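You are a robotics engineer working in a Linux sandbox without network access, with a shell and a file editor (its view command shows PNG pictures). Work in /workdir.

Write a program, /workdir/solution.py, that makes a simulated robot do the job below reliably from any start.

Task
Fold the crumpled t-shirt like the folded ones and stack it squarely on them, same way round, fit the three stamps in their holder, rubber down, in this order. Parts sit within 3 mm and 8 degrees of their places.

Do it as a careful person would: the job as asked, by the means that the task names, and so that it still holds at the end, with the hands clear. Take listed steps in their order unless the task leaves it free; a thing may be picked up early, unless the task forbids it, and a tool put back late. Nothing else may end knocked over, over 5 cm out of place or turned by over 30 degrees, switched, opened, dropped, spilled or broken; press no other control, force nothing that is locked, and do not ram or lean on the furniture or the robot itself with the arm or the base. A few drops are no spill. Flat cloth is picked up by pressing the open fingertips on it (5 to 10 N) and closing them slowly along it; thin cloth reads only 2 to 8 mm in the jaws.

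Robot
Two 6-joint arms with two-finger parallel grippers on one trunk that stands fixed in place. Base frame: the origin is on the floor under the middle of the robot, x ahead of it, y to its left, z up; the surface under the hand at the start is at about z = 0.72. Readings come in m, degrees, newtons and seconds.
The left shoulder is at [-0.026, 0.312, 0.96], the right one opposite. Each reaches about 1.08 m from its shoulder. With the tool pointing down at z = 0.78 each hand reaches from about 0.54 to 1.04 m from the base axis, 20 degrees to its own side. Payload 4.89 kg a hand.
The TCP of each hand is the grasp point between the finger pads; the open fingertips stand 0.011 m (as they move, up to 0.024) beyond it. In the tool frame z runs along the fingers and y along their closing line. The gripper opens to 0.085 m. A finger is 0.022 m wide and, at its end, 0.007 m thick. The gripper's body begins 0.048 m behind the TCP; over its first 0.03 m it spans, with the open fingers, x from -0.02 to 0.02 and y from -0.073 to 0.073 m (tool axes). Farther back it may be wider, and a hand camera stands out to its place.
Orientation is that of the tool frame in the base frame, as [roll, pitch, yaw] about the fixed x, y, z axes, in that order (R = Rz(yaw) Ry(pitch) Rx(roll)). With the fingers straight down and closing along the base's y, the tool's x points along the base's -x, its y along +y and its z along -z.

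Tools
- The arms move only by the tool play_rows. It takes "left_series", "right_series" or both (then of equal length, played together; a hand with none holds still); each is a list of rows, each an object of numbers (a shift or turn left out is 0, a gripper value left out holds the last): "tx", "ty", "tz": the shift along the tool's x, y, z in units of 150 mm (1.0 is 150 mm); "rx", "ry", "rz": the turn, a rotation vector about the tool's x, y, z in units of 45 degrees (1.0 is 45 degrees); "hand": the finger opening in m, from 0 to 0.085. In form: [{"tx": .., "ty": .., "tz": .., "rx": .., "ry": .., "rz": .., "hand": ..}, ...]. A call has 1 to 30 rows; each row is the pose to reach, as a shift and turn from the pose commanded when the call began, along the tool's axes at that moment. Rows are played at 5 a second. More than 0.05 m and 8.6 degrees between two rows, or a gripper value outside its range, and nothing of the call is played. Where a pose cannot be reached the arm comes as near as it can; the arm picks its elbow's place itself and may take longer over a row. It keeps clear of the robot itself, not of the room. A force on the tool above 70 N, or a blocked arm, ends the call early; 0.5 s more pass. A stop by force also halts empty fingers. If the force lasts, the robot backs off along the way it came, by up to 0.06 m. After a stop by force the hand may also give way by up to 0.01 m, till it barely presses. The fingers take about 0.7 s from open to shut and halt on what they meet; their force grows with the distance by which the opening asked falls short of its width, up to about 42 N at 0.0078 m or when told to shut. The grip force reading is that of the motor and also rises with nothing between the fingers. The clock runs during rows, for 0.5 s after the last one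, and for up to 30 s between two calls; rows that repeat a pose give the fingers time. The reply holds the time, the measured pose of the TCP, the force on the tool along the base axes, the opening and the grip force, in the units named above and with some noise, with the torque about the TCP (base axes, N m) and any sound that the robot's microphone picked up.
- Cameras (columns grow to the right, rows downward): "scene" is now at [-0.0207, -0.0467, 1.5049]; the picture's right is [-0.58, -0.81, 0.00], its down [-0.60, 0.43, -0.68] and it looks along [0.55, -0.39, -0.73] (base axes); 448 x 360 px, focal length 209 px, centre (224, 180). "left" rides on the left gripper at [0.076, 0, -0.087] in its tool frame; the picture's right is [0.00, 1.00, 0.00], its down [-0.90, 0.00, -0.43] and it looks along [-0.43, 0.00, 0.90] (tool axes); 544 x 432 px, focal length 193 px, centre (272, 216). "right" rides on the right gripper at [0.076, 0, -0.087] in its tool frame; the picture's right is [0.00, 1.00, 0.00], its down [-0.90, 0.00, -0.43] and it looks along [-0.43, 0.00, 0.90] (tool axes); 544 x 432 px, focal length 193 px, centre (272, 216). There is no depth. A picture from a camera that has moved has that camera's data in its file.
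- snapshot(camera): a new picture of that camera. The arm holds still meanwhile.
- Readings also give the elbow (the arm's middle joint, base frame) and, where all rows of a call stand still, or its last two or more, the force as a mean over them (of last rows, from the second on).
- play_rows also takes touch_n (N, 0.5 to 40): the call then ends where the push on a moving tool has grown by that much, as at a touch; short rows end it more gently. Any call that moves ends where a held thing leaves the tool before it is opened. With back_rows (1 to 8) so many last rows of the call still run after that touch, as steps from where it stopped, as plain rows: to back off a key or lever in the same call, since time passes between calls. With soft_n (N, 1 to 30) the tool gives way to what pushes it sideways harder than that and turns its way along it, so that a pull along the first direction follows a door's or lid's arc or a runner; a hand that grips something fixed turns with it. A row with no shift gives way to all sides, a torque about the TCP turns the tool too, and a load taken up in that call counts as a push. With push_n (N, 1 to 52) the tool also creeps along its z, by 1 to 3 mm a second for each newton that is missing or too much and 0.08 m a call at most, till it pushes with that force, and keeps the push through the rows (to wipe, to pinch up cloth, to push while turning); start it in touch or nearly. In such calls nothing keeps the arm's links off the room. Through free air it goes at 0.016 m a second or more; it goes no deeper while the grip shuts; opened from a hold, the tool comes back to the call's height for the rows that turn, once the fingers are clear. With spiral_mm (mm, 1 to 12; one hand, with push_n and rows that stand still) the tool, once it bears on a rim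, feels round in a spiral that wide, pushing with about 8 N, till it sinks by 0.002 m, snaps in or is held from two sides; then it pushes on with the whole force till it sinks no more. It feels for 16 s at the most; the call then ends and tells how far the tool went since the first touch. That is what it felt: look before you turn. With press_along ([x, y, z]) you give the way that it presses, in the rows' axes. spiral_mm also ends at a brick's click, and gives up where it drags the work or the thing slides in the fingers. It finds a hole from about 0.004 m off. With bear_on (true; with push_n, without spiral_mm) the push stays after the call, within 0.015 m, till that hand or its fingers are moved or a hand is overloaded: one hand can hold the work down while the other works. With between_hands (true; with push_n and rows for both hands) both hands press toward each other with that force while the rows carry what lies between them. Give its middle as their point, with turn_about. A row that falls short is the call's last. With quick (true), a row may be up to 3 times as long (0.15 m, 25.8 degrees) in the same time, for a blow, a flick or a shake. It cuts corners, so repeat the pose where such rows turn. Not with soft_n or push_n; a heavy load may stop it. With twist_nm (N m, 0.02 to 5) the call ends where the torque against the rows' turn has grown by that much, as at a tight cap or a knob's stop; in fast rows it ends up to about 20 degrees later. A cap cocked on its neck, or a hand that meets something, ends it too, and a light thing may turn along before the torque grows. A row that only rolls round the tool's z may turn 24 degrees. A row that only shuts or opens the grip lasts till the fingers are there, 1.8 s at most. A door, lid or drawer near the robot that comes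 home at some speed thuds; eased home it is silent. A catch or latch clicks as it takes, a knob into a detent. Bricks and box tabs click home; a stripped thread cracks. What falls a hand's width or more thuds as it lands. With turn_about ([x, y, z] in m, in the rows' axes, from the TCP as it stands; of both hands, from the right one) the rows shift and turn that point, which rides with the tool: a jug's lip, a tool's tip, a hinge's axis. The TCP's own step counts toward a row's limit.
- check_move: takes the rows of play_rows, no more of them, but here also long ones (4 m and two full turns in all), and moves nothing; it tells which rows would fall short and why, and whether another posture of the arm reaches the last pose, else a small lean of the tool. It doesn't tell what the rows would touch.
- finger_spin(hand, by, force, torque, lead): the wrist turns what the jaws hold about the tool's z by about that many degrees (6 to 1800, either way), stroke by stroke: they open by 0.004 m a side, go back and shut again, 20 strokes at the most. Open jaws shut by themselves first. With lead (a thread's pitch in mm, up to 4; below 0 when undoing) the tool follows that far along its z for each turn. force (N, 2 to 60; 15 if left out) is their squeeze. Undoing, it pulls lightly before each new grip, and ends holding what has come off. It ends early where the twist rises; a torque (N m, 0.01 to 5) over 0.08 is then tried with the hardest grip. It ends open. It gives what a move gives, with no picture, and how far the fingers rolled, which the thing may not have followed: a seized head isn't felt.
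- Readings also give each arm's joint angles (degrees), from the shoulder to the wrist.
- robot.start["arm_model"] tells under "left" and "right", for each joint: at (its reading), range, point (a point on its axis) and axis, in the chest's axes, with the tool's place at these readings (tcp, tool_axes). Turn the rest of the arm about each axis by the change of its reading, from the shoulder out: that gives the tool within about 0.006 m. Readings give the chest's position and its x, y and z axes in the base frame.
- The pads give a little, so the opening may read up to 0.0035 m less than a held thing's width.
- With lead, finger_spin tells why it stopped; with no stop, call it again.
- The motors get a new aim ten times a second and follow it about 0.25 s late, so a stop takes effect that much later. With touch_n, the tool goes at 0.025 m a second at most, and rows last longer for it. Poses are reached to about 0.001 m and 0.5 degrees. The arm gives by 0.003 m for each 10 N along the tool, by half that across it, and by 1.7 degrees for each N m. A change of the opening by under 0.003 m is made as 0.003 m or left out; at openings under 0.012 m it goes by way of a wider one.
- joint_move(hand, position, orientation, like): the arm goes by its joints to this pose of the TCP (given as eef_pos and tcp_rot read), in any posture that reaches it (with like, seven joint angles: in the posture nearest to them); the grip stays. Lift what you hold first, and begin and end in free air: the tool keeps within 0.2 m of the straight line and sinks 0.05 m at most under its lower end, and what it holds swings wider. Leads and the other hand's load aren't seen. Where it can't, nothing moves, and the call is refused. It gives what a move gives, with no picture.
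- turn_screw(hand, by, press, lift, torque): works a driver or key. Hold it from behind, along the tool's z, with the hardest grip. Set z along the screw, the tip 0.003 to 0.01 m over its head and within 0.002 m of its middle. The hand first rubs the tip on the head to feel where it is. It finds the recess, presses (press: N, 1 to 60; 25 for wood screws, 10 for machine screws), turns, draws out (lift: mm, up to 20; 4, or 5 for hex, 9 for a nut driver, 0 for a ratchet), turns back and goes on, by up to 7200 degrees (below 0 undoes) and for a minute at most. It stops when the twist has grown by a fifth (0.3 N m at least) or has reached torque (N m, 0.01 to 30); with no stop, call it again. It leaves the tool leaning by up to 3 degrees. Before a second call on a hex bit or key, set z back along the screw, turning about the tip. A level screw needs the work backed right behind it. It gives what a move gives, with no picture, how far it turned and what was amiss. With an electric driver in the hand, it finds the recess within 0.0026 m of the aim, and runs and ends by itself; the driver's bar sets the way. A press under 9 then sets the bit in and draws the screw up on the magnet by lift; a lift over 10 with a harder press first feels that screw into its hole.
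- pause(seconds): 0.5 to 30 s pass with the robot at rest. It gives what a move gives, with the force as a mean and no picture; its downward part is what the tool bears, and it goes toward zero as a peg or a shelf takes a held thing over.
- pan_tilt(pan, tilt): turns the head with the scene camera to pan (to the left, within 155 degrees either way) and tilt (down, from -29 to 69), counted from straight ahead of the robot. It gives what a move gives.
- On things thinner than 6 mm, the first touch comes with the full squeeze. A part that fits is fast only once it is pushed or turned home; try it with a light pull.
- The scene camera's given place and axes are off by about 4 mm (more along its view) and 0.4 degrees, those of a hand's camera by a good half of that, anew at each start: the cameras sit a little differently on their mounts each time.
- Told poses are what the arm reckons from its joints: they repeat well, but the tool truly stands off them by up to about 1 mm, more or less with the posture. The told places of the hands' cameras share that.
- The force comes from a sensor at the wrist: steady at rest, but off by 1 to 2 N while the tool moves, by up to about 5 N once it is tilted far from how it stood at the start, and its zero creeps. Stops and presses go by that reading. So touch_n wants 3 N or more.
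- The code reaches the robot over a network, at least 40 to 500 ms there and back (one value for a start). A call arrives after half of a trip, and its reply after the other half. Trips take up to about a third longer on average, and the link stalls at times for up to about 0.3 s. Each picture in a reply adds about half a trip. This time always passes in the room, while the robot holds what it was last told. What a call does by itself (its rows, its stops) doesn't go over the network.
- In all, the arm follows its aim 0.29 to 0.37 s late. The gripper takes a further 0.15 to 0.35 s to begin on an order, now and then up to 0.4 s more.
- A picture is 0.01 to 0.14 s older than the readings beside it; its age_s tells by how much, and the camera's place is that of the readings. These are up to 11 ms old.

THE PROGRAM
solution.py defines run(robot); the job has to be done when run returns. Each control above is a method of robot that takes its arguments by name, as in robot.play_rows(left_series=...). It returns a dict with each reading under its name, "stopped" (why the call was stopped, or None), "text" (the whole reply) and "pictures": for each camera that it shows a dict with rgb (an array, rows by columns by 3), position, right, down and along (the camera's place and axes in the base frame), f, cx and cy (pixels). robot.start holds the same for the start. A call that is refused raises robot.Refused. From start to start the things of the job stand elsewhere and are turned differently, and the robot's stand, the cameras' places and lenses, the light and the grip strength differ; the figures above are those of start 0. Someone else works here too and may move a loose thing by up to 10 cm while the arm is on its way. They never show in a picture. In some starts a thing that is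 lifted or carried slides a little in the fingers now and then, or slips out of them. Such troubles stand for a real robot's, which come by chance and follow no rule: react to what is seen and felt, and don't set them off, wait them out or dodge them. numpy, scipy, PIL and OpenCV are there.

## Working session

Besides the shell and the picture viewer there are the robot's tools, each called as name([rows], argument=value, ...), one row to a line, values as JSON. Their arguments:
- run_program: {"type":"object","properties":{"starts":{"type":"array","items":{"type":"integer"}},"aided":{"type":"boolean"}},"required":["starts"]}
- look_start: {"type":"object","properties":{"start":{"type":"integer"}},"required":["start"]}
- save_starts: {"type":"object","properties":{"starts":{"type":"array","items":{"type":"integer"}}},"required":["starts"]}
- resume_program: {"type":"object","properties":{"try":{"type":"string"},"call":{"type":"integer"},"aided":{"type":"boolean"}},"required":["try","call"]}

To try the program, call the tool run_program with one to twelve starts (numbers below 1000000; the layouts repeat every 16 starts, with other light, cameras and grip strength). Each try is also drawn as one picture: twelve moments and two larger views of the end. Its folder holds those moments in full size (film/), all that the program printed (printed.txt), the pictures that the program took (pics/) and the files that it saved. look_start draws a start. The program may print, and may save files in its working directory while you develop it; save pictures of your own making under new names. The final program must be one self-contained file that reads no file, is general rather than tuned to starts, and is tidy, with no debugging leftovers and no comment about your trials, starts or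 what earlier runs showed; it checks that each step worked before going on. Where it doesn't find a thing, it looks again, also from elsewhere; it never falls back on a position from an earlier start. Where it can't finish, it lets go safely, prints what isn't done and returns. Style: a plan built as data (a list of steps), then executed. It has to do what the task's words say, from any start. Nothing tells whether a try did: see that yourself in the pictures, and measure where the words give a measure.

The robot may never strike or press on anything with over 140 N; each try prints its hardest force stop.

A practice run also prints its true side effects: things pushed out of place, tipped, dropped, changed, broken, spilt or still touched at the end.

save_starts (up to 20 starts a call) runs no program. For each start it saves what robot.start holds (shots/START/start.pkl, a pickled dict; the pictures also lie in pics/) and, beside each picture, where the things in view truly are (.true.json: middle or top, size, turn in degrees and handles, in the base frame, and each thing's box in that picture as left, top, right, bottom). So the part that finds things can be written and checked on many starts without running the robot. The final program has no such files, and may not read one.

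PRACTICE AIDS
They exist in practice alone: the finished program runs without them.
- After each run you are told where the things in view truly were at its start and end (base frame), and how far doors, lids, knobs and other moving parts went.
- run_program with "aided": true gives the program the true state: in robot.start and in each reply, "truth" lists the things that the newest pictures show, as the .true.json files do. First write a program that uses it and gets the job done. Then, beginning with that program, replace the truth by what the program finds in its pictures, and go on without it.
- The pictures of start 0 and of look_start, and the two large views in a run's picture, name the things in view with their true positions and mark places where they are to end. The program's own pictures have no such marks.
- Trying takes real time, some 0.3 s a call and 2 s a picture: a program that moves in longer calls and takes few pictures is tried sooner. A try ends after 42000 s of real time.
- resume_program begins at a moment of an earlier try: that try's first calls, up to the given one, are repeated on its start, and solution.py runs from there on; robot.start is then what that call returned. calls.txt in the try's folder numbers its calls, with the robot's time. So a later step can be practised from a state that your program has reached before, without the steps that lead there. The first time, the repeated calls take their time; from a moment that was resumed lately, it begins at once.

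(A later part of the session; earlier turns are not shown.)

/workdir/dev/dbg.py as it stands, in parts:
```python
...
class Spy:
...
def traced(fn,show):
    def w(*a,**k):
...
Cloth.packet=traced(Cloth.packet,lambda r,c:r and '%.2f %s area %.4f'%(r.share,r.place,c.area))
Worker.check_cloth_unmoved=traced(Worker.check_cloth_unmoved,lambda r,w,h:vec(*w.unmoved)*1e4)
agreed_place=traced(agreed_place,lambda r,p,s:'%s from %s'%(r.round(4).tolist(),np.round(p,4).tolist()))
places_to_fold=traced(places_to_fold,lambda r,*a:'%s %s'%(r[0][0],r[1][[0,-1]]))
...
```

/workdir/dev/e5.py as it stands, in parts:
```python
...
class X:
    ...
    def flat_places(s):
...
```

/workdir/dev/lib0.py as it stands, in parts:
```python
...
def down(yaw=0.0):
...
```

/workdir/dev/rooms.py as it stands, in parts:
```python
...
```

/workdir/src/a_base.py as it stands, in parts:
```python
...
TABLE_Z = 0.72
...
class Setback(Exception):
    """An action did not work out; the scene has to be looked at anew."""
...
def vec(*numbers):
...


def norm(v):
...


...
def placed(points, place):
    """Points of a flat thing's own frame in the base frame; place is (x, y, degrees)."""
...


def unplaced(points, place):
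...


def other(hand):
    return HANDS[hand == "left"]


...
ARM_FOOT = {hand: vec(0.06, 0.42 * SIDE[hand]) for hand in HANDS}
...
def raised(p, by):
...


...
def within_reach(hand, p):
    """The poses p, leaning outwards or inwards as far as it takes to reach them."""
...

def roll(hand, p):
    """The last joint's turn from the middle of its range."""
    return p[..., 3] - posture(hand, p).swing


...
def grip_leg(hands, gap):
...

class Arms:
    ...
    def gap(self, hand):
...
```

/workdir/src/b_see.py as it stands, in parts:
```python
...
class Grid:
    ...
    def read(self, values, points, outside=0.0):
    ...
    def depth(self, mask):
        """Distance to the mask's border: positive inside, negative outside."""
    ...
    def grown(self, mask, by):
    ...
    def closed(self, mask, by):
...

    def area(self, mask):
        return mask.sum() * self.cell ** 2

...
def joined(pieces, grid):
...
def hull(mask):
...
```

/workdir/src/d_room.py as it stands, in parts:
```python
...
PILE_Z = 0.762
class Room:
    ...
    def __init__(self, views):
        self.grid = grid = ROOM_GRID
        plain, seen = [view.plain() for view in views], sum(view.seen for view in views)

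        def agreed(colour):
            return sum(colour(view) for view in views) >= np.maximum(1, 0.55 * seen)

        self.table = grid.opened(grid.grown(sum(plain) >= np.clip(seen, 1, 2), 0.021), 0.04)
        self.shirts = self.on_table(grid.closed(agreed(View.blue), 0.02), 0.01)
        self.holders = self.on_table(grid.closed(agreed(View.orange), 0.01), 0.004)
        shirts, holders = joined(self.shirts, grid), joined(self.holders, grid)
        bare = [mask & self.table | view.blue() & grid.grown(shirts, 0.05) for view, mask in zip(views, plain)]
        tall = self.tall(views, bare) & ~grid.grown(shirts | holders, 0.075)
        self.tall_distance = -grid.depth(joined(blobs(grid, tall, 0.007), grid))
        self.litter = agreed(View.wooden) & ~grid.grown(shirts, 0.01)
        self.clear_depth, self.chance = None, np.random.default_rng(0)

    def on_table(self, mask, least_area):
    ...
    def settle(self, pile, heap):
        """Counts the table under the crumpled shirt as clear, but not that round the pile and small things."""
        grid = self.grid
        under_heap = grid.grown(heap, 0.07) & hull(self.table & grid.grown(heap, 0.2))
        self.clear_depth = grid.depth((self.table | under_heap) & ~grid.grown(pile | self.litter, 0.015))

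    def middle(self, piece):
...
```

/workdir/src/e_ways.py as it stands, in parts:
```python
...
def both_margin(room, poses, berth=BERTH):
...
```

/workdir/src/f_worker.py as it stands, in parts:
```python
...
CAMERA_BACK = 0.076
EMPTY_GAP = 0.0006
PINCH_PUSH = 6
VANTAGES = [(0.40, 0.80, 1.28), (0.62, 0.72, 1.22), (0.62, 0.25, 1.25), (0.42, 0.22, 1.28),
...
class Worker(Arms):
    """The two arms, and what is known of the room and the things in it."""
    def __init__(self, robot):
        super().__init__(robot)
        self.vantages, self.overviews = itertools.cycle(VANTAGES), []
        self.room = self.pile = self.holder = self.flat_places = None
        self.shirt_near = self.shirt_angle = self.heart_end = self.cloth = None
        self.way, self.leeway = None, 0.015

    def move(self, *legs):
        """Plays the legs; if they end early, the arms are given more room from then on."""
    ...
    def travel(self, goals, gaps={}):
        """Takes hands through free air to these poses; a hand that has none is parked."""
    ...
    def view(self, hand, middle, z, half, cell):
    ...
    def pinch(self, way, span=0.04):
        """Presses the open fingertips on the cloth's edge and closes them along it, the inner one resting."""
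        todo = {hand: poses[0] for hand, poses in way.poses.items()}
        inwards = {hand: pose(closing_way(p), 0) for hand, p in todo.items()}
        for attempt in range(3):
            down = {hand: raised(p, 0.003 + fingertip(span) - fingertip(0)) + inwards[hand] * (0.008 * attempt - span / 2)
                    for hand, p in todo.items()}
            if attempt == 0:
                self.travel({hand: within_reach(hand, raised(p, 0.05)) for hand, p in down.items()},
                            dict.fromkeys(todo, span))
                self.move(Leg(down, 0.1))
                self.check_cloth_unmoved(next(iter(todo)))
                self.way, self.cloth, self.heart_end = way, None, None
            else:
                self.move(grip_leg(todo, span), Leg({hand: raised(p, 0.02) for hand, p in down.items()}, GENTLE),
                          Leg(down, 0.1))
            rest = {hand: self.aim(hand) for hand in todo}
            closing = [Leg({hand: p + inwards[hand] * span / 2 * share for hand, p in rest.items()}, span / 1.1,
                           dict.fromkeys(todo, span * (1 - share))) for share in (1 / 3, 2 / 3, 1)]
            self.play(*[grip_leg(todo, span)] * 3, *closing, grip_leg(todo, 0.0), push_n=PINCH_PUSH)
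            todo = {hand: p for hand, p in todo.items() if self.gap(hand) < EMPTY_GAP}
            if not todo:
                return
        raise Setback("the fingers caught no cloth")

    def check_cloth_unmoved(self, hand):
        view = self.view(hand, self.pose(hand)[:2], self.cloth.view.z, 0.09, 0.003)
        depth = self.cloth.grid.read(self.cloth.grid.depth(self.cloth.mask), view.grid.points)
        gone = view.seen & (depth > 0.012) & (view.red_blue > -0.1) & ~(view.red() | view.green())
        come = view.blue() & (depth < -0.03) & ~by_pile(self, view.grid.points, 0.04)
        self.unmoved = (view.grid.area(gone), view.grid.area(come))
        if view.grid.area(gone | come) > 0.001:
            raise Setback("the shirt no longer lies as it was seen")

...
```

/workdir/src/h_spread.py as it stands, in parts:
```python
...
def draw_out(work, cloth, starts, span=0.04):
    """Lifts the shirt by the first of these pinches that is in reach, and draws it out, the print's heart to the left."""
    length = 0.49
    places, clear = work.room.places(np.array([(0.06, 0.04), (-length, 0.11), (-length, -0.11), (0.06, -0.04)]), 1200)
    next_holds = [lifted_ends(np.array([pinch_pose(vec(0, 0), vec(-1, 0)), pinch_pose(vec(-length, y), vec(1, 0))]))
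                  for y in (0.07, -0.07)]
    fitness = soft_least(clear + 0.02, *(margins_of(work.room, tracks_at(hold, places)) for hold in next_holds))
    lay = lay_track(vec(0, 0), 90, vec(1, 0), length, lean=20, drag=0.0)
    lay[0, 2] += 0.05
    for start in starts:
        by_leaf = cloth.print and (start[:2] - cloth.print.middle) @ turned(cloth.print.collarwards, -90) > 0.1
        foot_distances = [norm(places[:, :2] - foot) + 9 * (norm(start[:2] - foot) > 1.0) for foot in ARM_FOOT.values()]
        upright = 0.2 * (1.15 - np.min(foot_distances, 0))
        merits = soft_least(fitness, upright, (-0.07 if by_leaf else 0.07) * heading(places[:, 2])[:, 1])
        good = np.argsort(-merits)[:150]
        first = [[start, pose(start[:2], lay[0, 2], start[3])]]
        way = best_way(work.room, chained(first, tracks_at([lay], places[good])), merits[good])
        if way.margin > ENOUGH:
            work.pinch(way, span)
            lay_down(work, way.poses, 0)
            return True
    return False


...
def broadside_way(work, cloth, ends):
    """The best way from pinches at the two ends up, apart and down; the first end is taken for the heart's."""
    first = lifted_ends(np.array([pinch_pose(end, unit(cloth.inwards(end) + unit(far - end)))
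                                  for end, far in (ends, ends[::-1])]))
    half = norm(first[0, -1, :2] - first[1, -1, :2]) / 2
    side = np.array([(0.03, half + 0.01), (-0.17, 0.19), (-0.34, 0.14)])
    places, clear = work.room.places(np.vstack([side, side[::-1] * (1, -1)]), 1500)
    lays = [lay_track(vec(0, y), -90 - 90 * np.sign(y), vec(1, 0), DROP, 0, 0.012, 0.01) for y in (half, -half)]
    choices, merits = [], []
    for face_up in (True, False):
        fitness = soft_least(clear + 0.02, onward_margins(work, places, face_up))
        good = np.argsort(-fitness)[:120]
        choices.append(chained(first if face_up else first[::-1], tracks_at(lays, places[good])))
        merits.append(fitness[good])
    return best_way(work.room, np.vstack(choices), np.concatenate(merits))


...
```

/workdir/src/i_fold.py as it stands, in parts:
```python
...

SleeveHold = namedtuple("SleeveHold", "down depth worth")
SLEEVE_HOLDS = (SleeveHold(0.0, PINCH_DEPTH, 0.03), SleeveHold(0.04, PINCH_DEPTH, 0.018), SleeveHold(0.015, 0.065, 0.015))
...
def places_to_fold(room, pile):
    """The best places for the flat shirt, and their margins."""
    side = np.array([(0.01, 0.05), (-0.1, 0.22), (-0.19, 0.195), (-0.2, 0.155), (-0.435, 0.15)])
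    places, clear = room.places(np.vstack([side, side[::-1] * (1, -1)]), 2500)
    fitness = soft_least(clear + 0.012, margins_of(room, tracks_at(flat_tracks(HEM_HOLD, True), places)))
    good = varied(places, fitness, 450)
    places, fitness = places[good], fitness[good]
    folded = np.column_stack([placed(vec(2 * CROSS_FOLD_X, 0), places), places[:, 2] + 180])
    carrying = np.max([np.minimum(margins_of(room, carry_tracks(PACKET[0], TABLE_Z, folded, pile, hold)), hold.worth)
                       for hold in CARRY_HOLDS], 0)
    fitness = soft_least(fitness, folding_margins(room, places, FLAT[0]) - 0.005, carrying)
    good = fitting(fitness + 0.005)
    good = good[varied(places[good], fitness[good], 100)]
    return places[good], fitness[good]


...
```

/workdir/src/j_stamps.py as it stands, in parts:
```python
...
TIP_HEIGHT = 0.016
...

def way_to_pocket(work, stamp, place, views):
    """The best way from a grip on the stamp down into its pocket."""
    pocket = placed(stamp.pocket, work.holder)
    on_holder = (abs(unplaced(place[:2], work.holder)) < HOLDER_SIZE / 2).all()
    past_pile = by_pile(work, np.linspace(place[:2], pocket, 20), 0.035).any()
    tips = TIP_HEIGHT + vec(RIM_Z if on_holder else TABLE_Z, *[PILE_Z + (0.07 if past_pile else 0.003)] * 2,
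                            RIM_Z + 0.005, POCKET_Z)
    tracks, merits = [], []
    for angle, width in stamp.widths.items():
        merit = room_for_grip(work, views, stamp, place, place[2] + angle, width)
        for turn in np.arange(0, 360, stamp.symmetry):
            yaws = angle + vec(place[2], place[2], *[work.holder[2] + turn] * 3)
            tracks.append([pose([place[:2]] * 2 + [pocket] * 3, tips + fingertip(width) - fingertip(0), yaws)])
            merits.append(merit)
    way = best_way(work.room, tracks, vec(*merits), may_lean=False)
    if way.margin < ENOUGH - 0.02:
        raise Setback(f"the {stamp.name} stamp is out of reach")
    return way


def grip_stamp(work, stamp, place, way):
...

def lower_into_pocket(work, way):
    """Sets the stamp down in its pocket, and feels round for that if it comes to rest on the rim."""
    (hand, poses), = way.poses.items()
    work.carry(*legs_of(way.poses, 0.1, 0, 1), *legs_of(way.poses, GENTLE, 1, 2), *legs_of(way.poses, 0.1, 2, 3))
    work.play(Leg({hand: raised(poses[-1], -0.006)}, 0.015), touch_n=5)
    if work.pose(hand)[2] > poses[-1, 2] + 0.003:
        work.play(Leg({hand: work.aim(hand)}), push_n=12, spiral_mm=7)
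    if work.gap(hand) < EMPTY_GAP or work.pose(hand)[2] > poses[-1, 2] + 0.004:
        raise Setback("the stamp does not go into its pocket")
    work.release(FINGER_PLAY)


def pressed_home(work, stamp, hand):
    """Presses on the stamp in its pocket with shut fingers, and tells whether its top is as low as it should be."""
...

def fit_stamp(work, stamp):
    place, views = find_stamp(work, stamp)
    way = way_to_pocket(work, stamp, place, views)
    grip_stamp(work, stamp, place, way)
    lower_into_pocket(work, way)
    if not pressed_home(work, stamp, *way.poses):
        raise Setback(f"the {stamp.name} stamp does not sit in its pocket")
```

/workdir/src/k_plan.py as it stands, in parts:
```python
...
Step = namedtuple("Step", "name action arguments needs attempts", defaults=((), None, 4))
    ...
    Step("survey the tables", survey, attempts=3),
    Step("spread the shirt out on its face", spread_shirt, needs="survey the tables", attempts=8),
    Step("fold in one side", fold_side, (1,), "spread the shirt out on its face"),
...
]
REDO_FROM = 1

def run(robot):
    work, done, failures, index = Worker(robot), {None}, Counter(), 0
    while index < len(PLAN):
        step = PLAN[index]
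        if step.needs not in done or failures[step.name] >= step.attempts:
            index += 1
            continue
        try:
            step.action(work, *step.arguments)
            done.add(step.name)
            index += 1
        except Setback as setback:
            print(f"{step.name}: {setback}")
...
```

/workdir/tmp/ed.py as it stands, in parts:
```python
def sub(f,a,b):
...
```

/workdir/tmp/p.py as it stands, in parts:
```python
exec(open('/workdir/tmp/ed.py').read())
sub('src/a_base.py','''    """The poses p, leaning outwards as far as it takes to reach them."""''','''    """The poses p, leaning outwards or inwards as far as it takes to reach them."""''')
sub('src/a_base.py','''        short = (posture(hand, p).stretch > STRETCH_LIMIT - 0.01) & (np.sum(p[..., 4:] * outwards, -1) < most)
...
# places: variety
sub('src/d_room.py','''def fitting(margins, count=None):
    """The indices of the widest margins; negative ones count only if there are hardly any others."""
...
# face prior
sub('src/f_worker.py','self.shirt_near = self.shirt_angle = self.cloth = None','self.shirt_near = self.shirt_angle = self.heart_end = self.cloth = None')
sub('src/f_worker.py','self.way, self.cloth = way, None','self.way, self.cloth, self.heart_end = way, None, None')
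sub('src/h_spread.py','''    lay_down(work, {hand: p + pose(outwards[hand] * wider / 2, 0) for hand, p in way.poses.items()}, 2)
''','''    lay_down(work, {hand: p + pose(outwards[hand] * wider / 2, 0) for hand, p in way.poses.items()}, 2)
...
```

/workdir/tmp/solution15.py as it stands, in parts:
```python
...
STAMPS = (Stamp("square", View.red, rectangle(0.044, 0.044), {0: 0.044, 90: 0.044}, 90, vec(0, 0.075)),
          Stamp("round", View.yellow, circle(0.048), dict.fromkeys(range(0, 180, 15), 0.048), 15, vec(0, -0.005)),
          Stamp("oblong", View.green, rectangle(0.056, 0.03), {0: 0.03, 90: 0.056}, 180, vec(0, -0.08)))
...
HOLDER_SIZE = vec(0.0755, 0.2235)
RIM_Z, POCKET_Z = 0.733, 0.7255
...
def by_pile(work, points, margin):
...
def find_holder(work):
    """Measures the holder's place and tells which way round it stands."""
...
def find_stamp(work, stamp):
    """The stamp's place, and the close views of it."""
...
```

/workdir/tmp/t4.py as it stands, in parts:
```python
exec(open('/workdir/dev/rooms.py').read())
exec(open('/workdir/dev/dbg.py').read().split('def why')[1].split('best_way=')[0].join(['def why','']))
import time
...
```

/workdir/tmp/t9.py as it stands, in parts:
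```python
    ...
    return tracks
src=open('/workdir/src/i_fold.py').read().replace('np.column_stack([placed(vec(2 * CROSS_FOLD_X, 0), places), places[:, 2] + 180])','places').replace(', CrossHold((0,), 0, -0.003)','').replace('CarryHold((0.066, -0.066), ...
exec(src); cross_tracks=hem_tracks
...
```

```bash
cd /workdir; for a in "10 0439" "13 048" "6 0213"; do set -- $a; echo "== $1"; grep -B5 -A4 "push_.*g0.$2" runs/014_start$1/log.txt | cut -c1-210; done
```

```text
== 10
133 grip_stamp left=3 real 5 t 299.7  l [0.6067, 0.4629, 0.78] F[0.1, -0.4, -0.2] g0.0583/0.2
134 grip_stamp left=5 touch=7 real 7 t 301.7  l [0.6073, 0.4631, 0.7577] F[0.2, -0.2, 0.2] g0.0583/0.0
135 grip_stamp left=1 real 4 t 303.2  l [0.6073, 0.4631, 0.7578] F[0.4, -0.1, 0.2] g0.0439/20.9
136 carry left=12 real 12 t 306.5  l [0.5551, 0.7257, 0.7759] F[0.3, -0.2, -0.6] g0.0439/20.7
137 lower_into_pocket left=8 touch=5 real 7 t 308.4 STOP 5 (left hand): touch l [0.5547, 0.7247, 0.7696] F[1.3, -0.6, -1.2] g0.0439/20.9
138 lower_into_pocket left=2 push_=12 spira=7 real 31 t 316.5 STOP 2 (left hand): it sank and bears again, or is held from two sides l [0.5566, 0.7247, 0.7622] F[-0.5, -0.5, 1.4] g0.0439/20.6
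      ['the left tool went since the first touch: [0.0017, 0.0, -0.0012]']
139 release left=5 real 7 t 319.0  l [0.5567, 0.7252, 0.852] F[-0.1, -0.4, -0.3] g0.0581/0.1
140 pressed_home left=6 real 7 t 322.3  l [0.5541, 0.7251, 0.7934] F[0.6, -0.1, 0.2] g0.0/17.3
141 pressed_home left=8 touch=8 real 6 t 324.6 STOP 8 (left hand): touch l [0.554, 0.7254, 0.7818] F[0.1, -0.5, 1.8] g0.0/14.3
== 13
160 grip_stamp left=3 real 5 t 358.5  l [0.5223, 0.7446, 0.7786] F[-0.2, 0.4, 0.1] g0.062/0.1
161 grip_stamp left=5 touch=7 real 6 t 360.5  l [0.5233, 0.7448, 0.7571] F[-0.4, 0.2, 0.3] g0.062/0.0
162 grip_stamp left=1 real 5 t 362.0  l [0.5233, 0.7447, 0.7573] F[-0.8, 0.2, 0.8] g0.048/18.9
163 carry left=8 real 9 t 364.5  l [0.6061, 0.6947, 0.7753] F[-0.4, 0.3, -0.5] g0.048/19.5
164 lower_into_pocket left=8 touch=5 real 7 t 366.4 STOP 5 (left hand): touch l [0.6055, 0.6955, 0.769] F[-0.8, 0.1, -0.9] g0.048/18.9
165 lower_into_pocket left=2 push_=12 spira=7 real 23 t 372.3 STOP 2 (left hand): it sank and bears again, or is held from two sides l [0.6046, 0.6947, 0.7633] F[-0.1, 0.9, 0.6] g0.048/18.7
      ['the left tool went since the first touch: [-0.0009, -0.0007, -0.0001]']
166 release left=5 real 7 t 374.6  l [0.6043, 0.6947, 0.8533] F[-0.5, 0.4, -0.3] g0.062/0.1
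167 pressed_home left=6 real 8 t 378.0  l [0.6054, 0.6953, 0.7934] F[0.0, 0.5, 0.5] g0.0/16.8
168 pressed_home left=8 touch=8 real 8 t 380.3 STOP 8 (left hand): touch l [0.6056, 0.6953, 0.7821] F[-0.2, 0.2, 0.1] g0.0/16.7
== 6
  # carry_to_pile best_way 0.037 rself@4.2:37,apart@2.0:48 {'right': ([0.79, -0.21, 0.75, 25.81], [0.39, 0.25, 0.8, 135.67, -17.47, -17.88])} cpu 0.0
116 pinch left=13 right=13 real 9 t 273.9  l [0.1726, 0.7895, 1.2046] F[0.8, 0.0, -0.7] g0.0853/0.1 r [0.8007, -0.2383, 0.7928] F[-0.3, 0.5, 0.3] g0.0653/0.0
117 pinch right=4 real 13 t 275.4  r [0.8033, -0.2421, 0.7425] F[-0.1, 0.5, 0.7] g0.0653/0.1
118 snap right pinch-check_cloth_unmoved 0.27 0.764
  # pinch check_cloth_unmoved [7.11 0.  ] cpu 0.0
119 pinch right=8 push_=6 real 65 t 278.8  r [0.7899, -0.2115, 0.7465] F[-2.3, 2.4, 12.1] g0.0213/3.4
120 carry right=19 real 100 t 283.4  r [0.2528, 0.1134, 1.0018] F[-0.3, 0.4, -1.0] g0.006/22.0
121 carry_to_pile right=11 real 109 t 286.3  r [0.3879, 0.2508, 0.8034] F[-1.7, 0.2, 0.3] g0.006/21.7
122 release right=5 real 45 t 288.4  r [0.3997, 0.2626, 0.8899] F[-0.6, 0.1, -0.5] g0.032/0.1
123 look left=15 right=15 real 20 t 293.1  l [0.3391, 0.2038, 1.1066] F[0.9, 0.2, -0.2] g0.0853/0.1 r [0.1702, -0.7891, 1.2035] F[-0.1, 0.4, -0.1] g0.032/0.0
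```

```bash
cd /workdir; timeout 500 python tmp/rp.py 9 13 10 && echo OK
```

```text
9 33
[[   0.379   -0.028 -110.      -5.81 ]
 [   0.273    0.003 -140.      -8.436]
 [   0.431   -0.053 -100.     -11.161]
 [   0.436   -0.072  -90.     -11.456]
 [   0.605    0.041  -50.     -11.65 ]
 [   0.273    0.019 -140.     -10.372]
 [   0.574    0.004  -60.     -13.193]
 [   0.605    0.057  -50.     -12.283]
 [   0.257    0.003 -140.     -11.457]
 [   0.663    0.083  -40.     -14.799]
 [   0.677    0.135  -10.     -15.137]
 [   0.415   -0.053 -100.     -13.711]
 [   0.457   -0.085  -80.     -15.315]
 [   0.289   -0.013 -140.     -11.578]]
13 69
[[   0.289    0.019 -140.      -8.756]
 [   0.452   -0.04   -90.     -10.664]
 [   0.289    0.035 -140.      -9.529]
 [   0.415   -0.037 -100.     -11.218]
 [   0.236    0.082 -150.     -11.954]
 [   0.468   -0.024  -90.     -11.084]
 [   0.273    0.019 -140.     -10.187]
 [   0.431   -0.021 -100.     -11.725]
 [   0.252    0.082 -150.     -12.074]
 [   0.436   -0.056  -90.     -11.157]
 [   0.236    0.147 -160.     -14.301]
 [   0.273    0.003 -140.     -10.663]
 [   0.677    0.151  -10.     -15.263]
 [   0.236    0.066 -150.     -12.388]]
10 67
[[   0.347    0.025 -130.       2.578]
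 [   0.305    0.051 -140.       1.651]
 [   0.362   -0.012 -120.       1.338]
 [   0.347    0.009 -130.       1.427]
 [   0.305    0.067 -140.       0.334]
 [   0.378    0.004 -120.       0.33 ]
 [   0.284    0.082 -150.      -1.479]
 [   0.379    0.004 -110.      -3.646]
 [   0.394    0.02  -120.      -0.688]
 [   0.347    0.041 -130.      -0.699]
 [   0.284    0.066 -150.      -3.146]
 [   0.321    0.067 -140.      -1.694]
 [   0.362    0.004 -120.      -0.837]
 [   0.395    0.02  -110.      -4.185]]
OK
```

View /workdir/tmp/a.png

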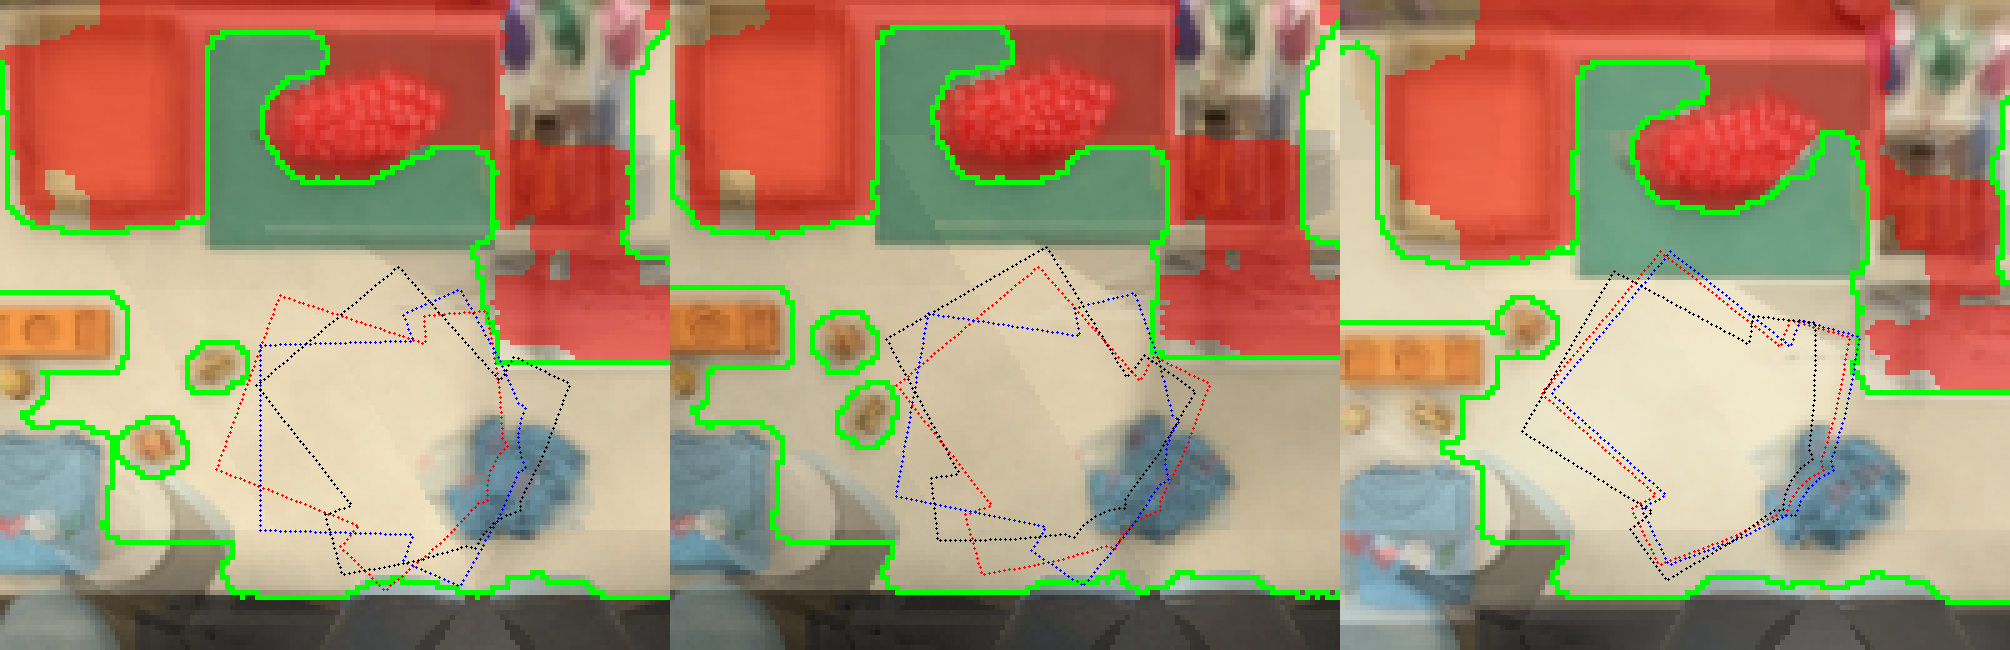

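```bash
cd /workdir; cp -r src tmp/src_r18; cat > tmp/e1.py <<'EOF'
exec(open('/workdir/tmp/ed.py').read())
# ---- worker
sub('src/f_worker.py','EMPTY_GAP = 0.0006\n','EMPTY_GAP, FULL_GAP = 0.0006, 0.016\n')
sub('src/f_worker.py','self.way, self.leeway = None, 0.015','self.way, self.leeway, self.setbacks = None, 0.015, 0')
sub('src/f_worker.py','''                self.travel({hand: within_reach(hand, raised(p, 0.05)) for hand, p in down.items()},
                            dict.fromkeys(todo, span))
''','''                over = [{hand: within_reach(hand, raised(p, by)) for hand, p in down.items()} for by in (0.05, 0.035, 0.02)]
                self.travel(max(over, key=lambda poses: min(both_margin(self.room, poses), 0)), dict.fromkeys(todo, span))
''')
sub('src/f_worker.py','''            todo = {hand: p for hand, p in todo.items() if self.gap(hand) < EMPTY_GAP}
''','''            if max(map(self.gap, todo)) > FULL_GAP:
                self.move(grip_leg(todo, 0.0))
            if max(map(self.gap, todo)) > FULL_GAP:
                raise Setback("the fingers met something hard")
            todo = {hand: p for hand, p in todo.items() if self.gap(hand) < EMPTY_GAP}
''')
sub('src/f_worker.py','''        self.unmoved = (view.grid.area(gone), view.grid.area(come))
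''','')
sub('dev/dbg.py',"Worker.check_cloth_unmoved=traced(Worker.check_cloth_unmoved,lambda r,w,h:vec(*w.unmoved)*1e4)\n",'')
sub('src/k_plan.py','''        try:
            step.action''','''        try:
            work.setbacks = failures[step.name]
            step.action''')
# ---- room
sub('src/d_room.py','''        self.clear_depth, self.chance = None, np.random.default_rng(0)
''','''        self.clear = self.vacant = self.clear_depth = None
        self.chance = np.random.default_rng(0)
''')
sub('src/d_room.py','''        under_heap = grid.grown(heap, 0.07) & hull(self.table & grid.grown(heap, 0.2))
        self.clear_depth = grid.depth((self.table | under_heap) & ~grid.grown(pile | self.litter, 0.015))
''','''        table = self.table | grid.grown(heap, 0.07) & hull(self.table & grid.grown(heap, 0.2))
        self.clear = table & ~grid.grown(pile | self.litter, 0.015)
        self.vacant = grid.closed(table, 0.08) & ~grid.grown(pile | joined(self.holders, grid), 0.02)
        self.clear_depth = grid.depth(self.clear)

    def note(self, taken=(), put=()):
        """Notes the spots from which stamps are taken, and those where stamps are put."""
        for spot in taken:
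            self.clear |= self.vacant & (norm(self.grid.points - spot) < 0.075)
        for spot in put:
            self.clear &= norm(self.grid.points - spot) > 0.04
        self.clear_depth = self.grid.depth(self.clear)
''')
# ---- stamps
sub('src/j_stamps.py','''def way_to_pocket(work, stamp, place, views):
    """The best way from a grip on the stamp down into its pocket."""
    pocket = placed(stamp.pocket, work.holder)
    on_holder = (abs(unplaced(place[:2], work.holder)) < HOLDER_SIZE / 2).all()
    past_pile = by_pile(work, np.linspace(place[:2], pocket, 20), 0.035).any()
    tips = TIP_HEIGHT + vec(RIM_Z if on_holder else TABLE_Z, *[PILE_Z + (0.07 if past_pile else 0.003)] * 2,
                            RIM_Z + 0.005, POCKET_Z)
''','''def stamp_way(work, stamp, place, views, spot, floor):
    """The best way from a grip on the stamp down to a spot on this floor, where it stands square with the holder."""
    on_holder = (abs(unplaced(place[:2], work.holder)) < HOLDER_SIZE / 2).all()
    carried = PILE_Z + (0.07 if by_pile(work, np.linspace(place[:2], spot, 20), 0.035).any() else 0.003)
    tips = TIP_HEIGHT + vec(RIM_Z if on_holder else TABLE_Z, carried, carried, floor + 0.0125, floor)
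''')
sub('src/j_stamps.py','[place[:2]] * 2 + [pocket] * 3','[place[:2]] * 2 + [spot] * 3')
sub('src/j_stamps.py','''def lower_into_pocket(work, way):
    """Sets the stamp down in its pocket, and feels round for that if it comes to rest on the rim."""''','''def set_down(work, way):
    """Sets the stamp down, and feels round for the pocket if it comes to rest on a rim."""''')
sub('src/j_stamps.py','"the stamp does not go into its pocket"','"the stamp does not go down into its place"')
sub('src/j_stamps.py','''def fit_stamp(work, stamp):
    place, views = find_stamp(work, stamp)
    way = way_to_pocket(work, stamp, place, views)
    grip_stamp(work, stamp, place, way)
    lower_into_pocket(work, way)
    if not pressed_home(work, stamp, *way.poses):
        raise Setback(f"the {stamp.name} stamp does not sit in its pocket")
''','''def move_stamp(work, stamp, spot, floor):
    """Takes the stamp to the spot, and tells which hand did."""
    place, views = find_stamp(work, stamp)
    way = stamp_way(work, stamp, place, views, spot, floor)
    grip_stamp(work, stamp, place, way)
    set_down(work, way)
    work.room.note([place[:2]], [spot])
    return next(iter(way.poses))


def fit_stamp(work, stamp):
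    hand = move_stamp(work, stamp, placed(stamp.pocket, work.holder), POCKET_Z)
    if not pressed_home(work, stamp, hand):
        raise Setback(f"the {stamp.name} stamp does not sit in its pocket")


def make_room(work):
    """Where the table is tight for folding the shirt, sets aside the stamps that stand in the way."""
    room, grid = work.room, work.room.grid
    if work.flat_places[1][0] > 0.003:
        return
    find_holder(work)
    spots = {stamp: find_stamp(work, stamp)[0][:2] for stamp in STAMPS}
    room.note(taken=spots.values())
    places, _ = places_to_fold(room, work.pile)
    room.note(put=spots.values())
    needed = grid.depth(joined([grid.inside(placed(FOLDING_ROOM, place)) for place in places[:5]], grid))
    for stamp, spot in spots.items():
        if grid.read(needed, spot) > -0.045:
            free = np.min([room.clear_depth - 0.045, -needed - 0.1, 0.85 - reach_to(grid.points)], 0)
            merits = np.minimum(free, 0) - 0.02 * norm(grid.points - work.holder[:2])
            move_stamp(work, stamp, grid.points.reshape(-1, 2)[merits.argmax()], TABLE_Z)
    work.flat_places = places_to_fold(room, work.pile)
''')
sub('src/b_see.py','''    def area(self, mask):''','''    def inside(self, corners):
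        cells = np.round((corners - self.low) / self.cell).astype(np.int32)
        return cv2.fillPoly(np.zeros(self.points.shape[:2], np.uint8), [cells[:, ::-1].copy()], 1) > 0

    def area(self, mask):''')
sub('src/a_base.py','''def roll(hand, p):''','''def reach_to(points):
    """The distance of points from the foot of the nearer arm."""
    return np.min([norm(points - foot) for foot in ARM_FOOT.values()], 0)


def roll(hand, p):''')
sub('src/k_plan.py','''    Step("spread the''','''    Step("make room to fold", make_room, needs="survey the tables", attempts=2),
    Step("spread the''')
sub('src/k_plan.py','REDO_FROM = 1','REDO_FROM = 2')
sub('src/i_fold.py','''    side = np.array([(0.01, 0.05), (-0.1, 0.22), (-0.19, 0.195), (-0.2, 0.155), (-0.435, 0.15)])
    places, clear = room.places(np.vstack([side, side[::-1] * (1, -1)]), 2500)
''','''    places, clear = room.places(FOLDING_ROOM, 2500)
''')
sub('src/i_fold.py','''SleeveHold = namedtuple''','''FOLDING_ROOM = mirrored([(0.01, 0.05), (-0.1, 0.22), (-0.19, 0.195), (-0.2, 0.155), (-0.435, 0.15), (-0.485, 0.08)])
SleeveHold = namedtuple''')
sub('src/a_base.py','''def other(hand):''','''def mirrored(side):
    """The outline that has this side and its mirror image."""
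    return np.vstack([side, np.multiply(side[::-1], (1, -1))])


def other(hand):''')
sub('src/h_spread.py','''work.room.places(np.array([(0.06, 0.04), (-length, 0.11), (-length, -0.11), (0.06, -0.04)]), 1200)''','''work.room.places(mirrored([(0.06, 0.04), (-length, 0.11)]), 1200)''')
sub('src/h_spread.py','''    side = np.array([(0.03, half + 0.01), (-0.17, 0.19), (-0.34, 0.14)])
    places, clear = work.room.places(np.vstack([side, side[::-1] * (1, -1)]), 1500)
''','''    places, clear = work.room.places(mirrored([(0.03, half + 0.01), (-0.17, 0.19), (-0.34, 0.14)]), 1500)
''')
EOF
python tmp/e1.py; M=5 python dev/folds.py 18:0 18:4 18:9 18:13 18:12 18:11 && echo OK
```

```text
OK
```

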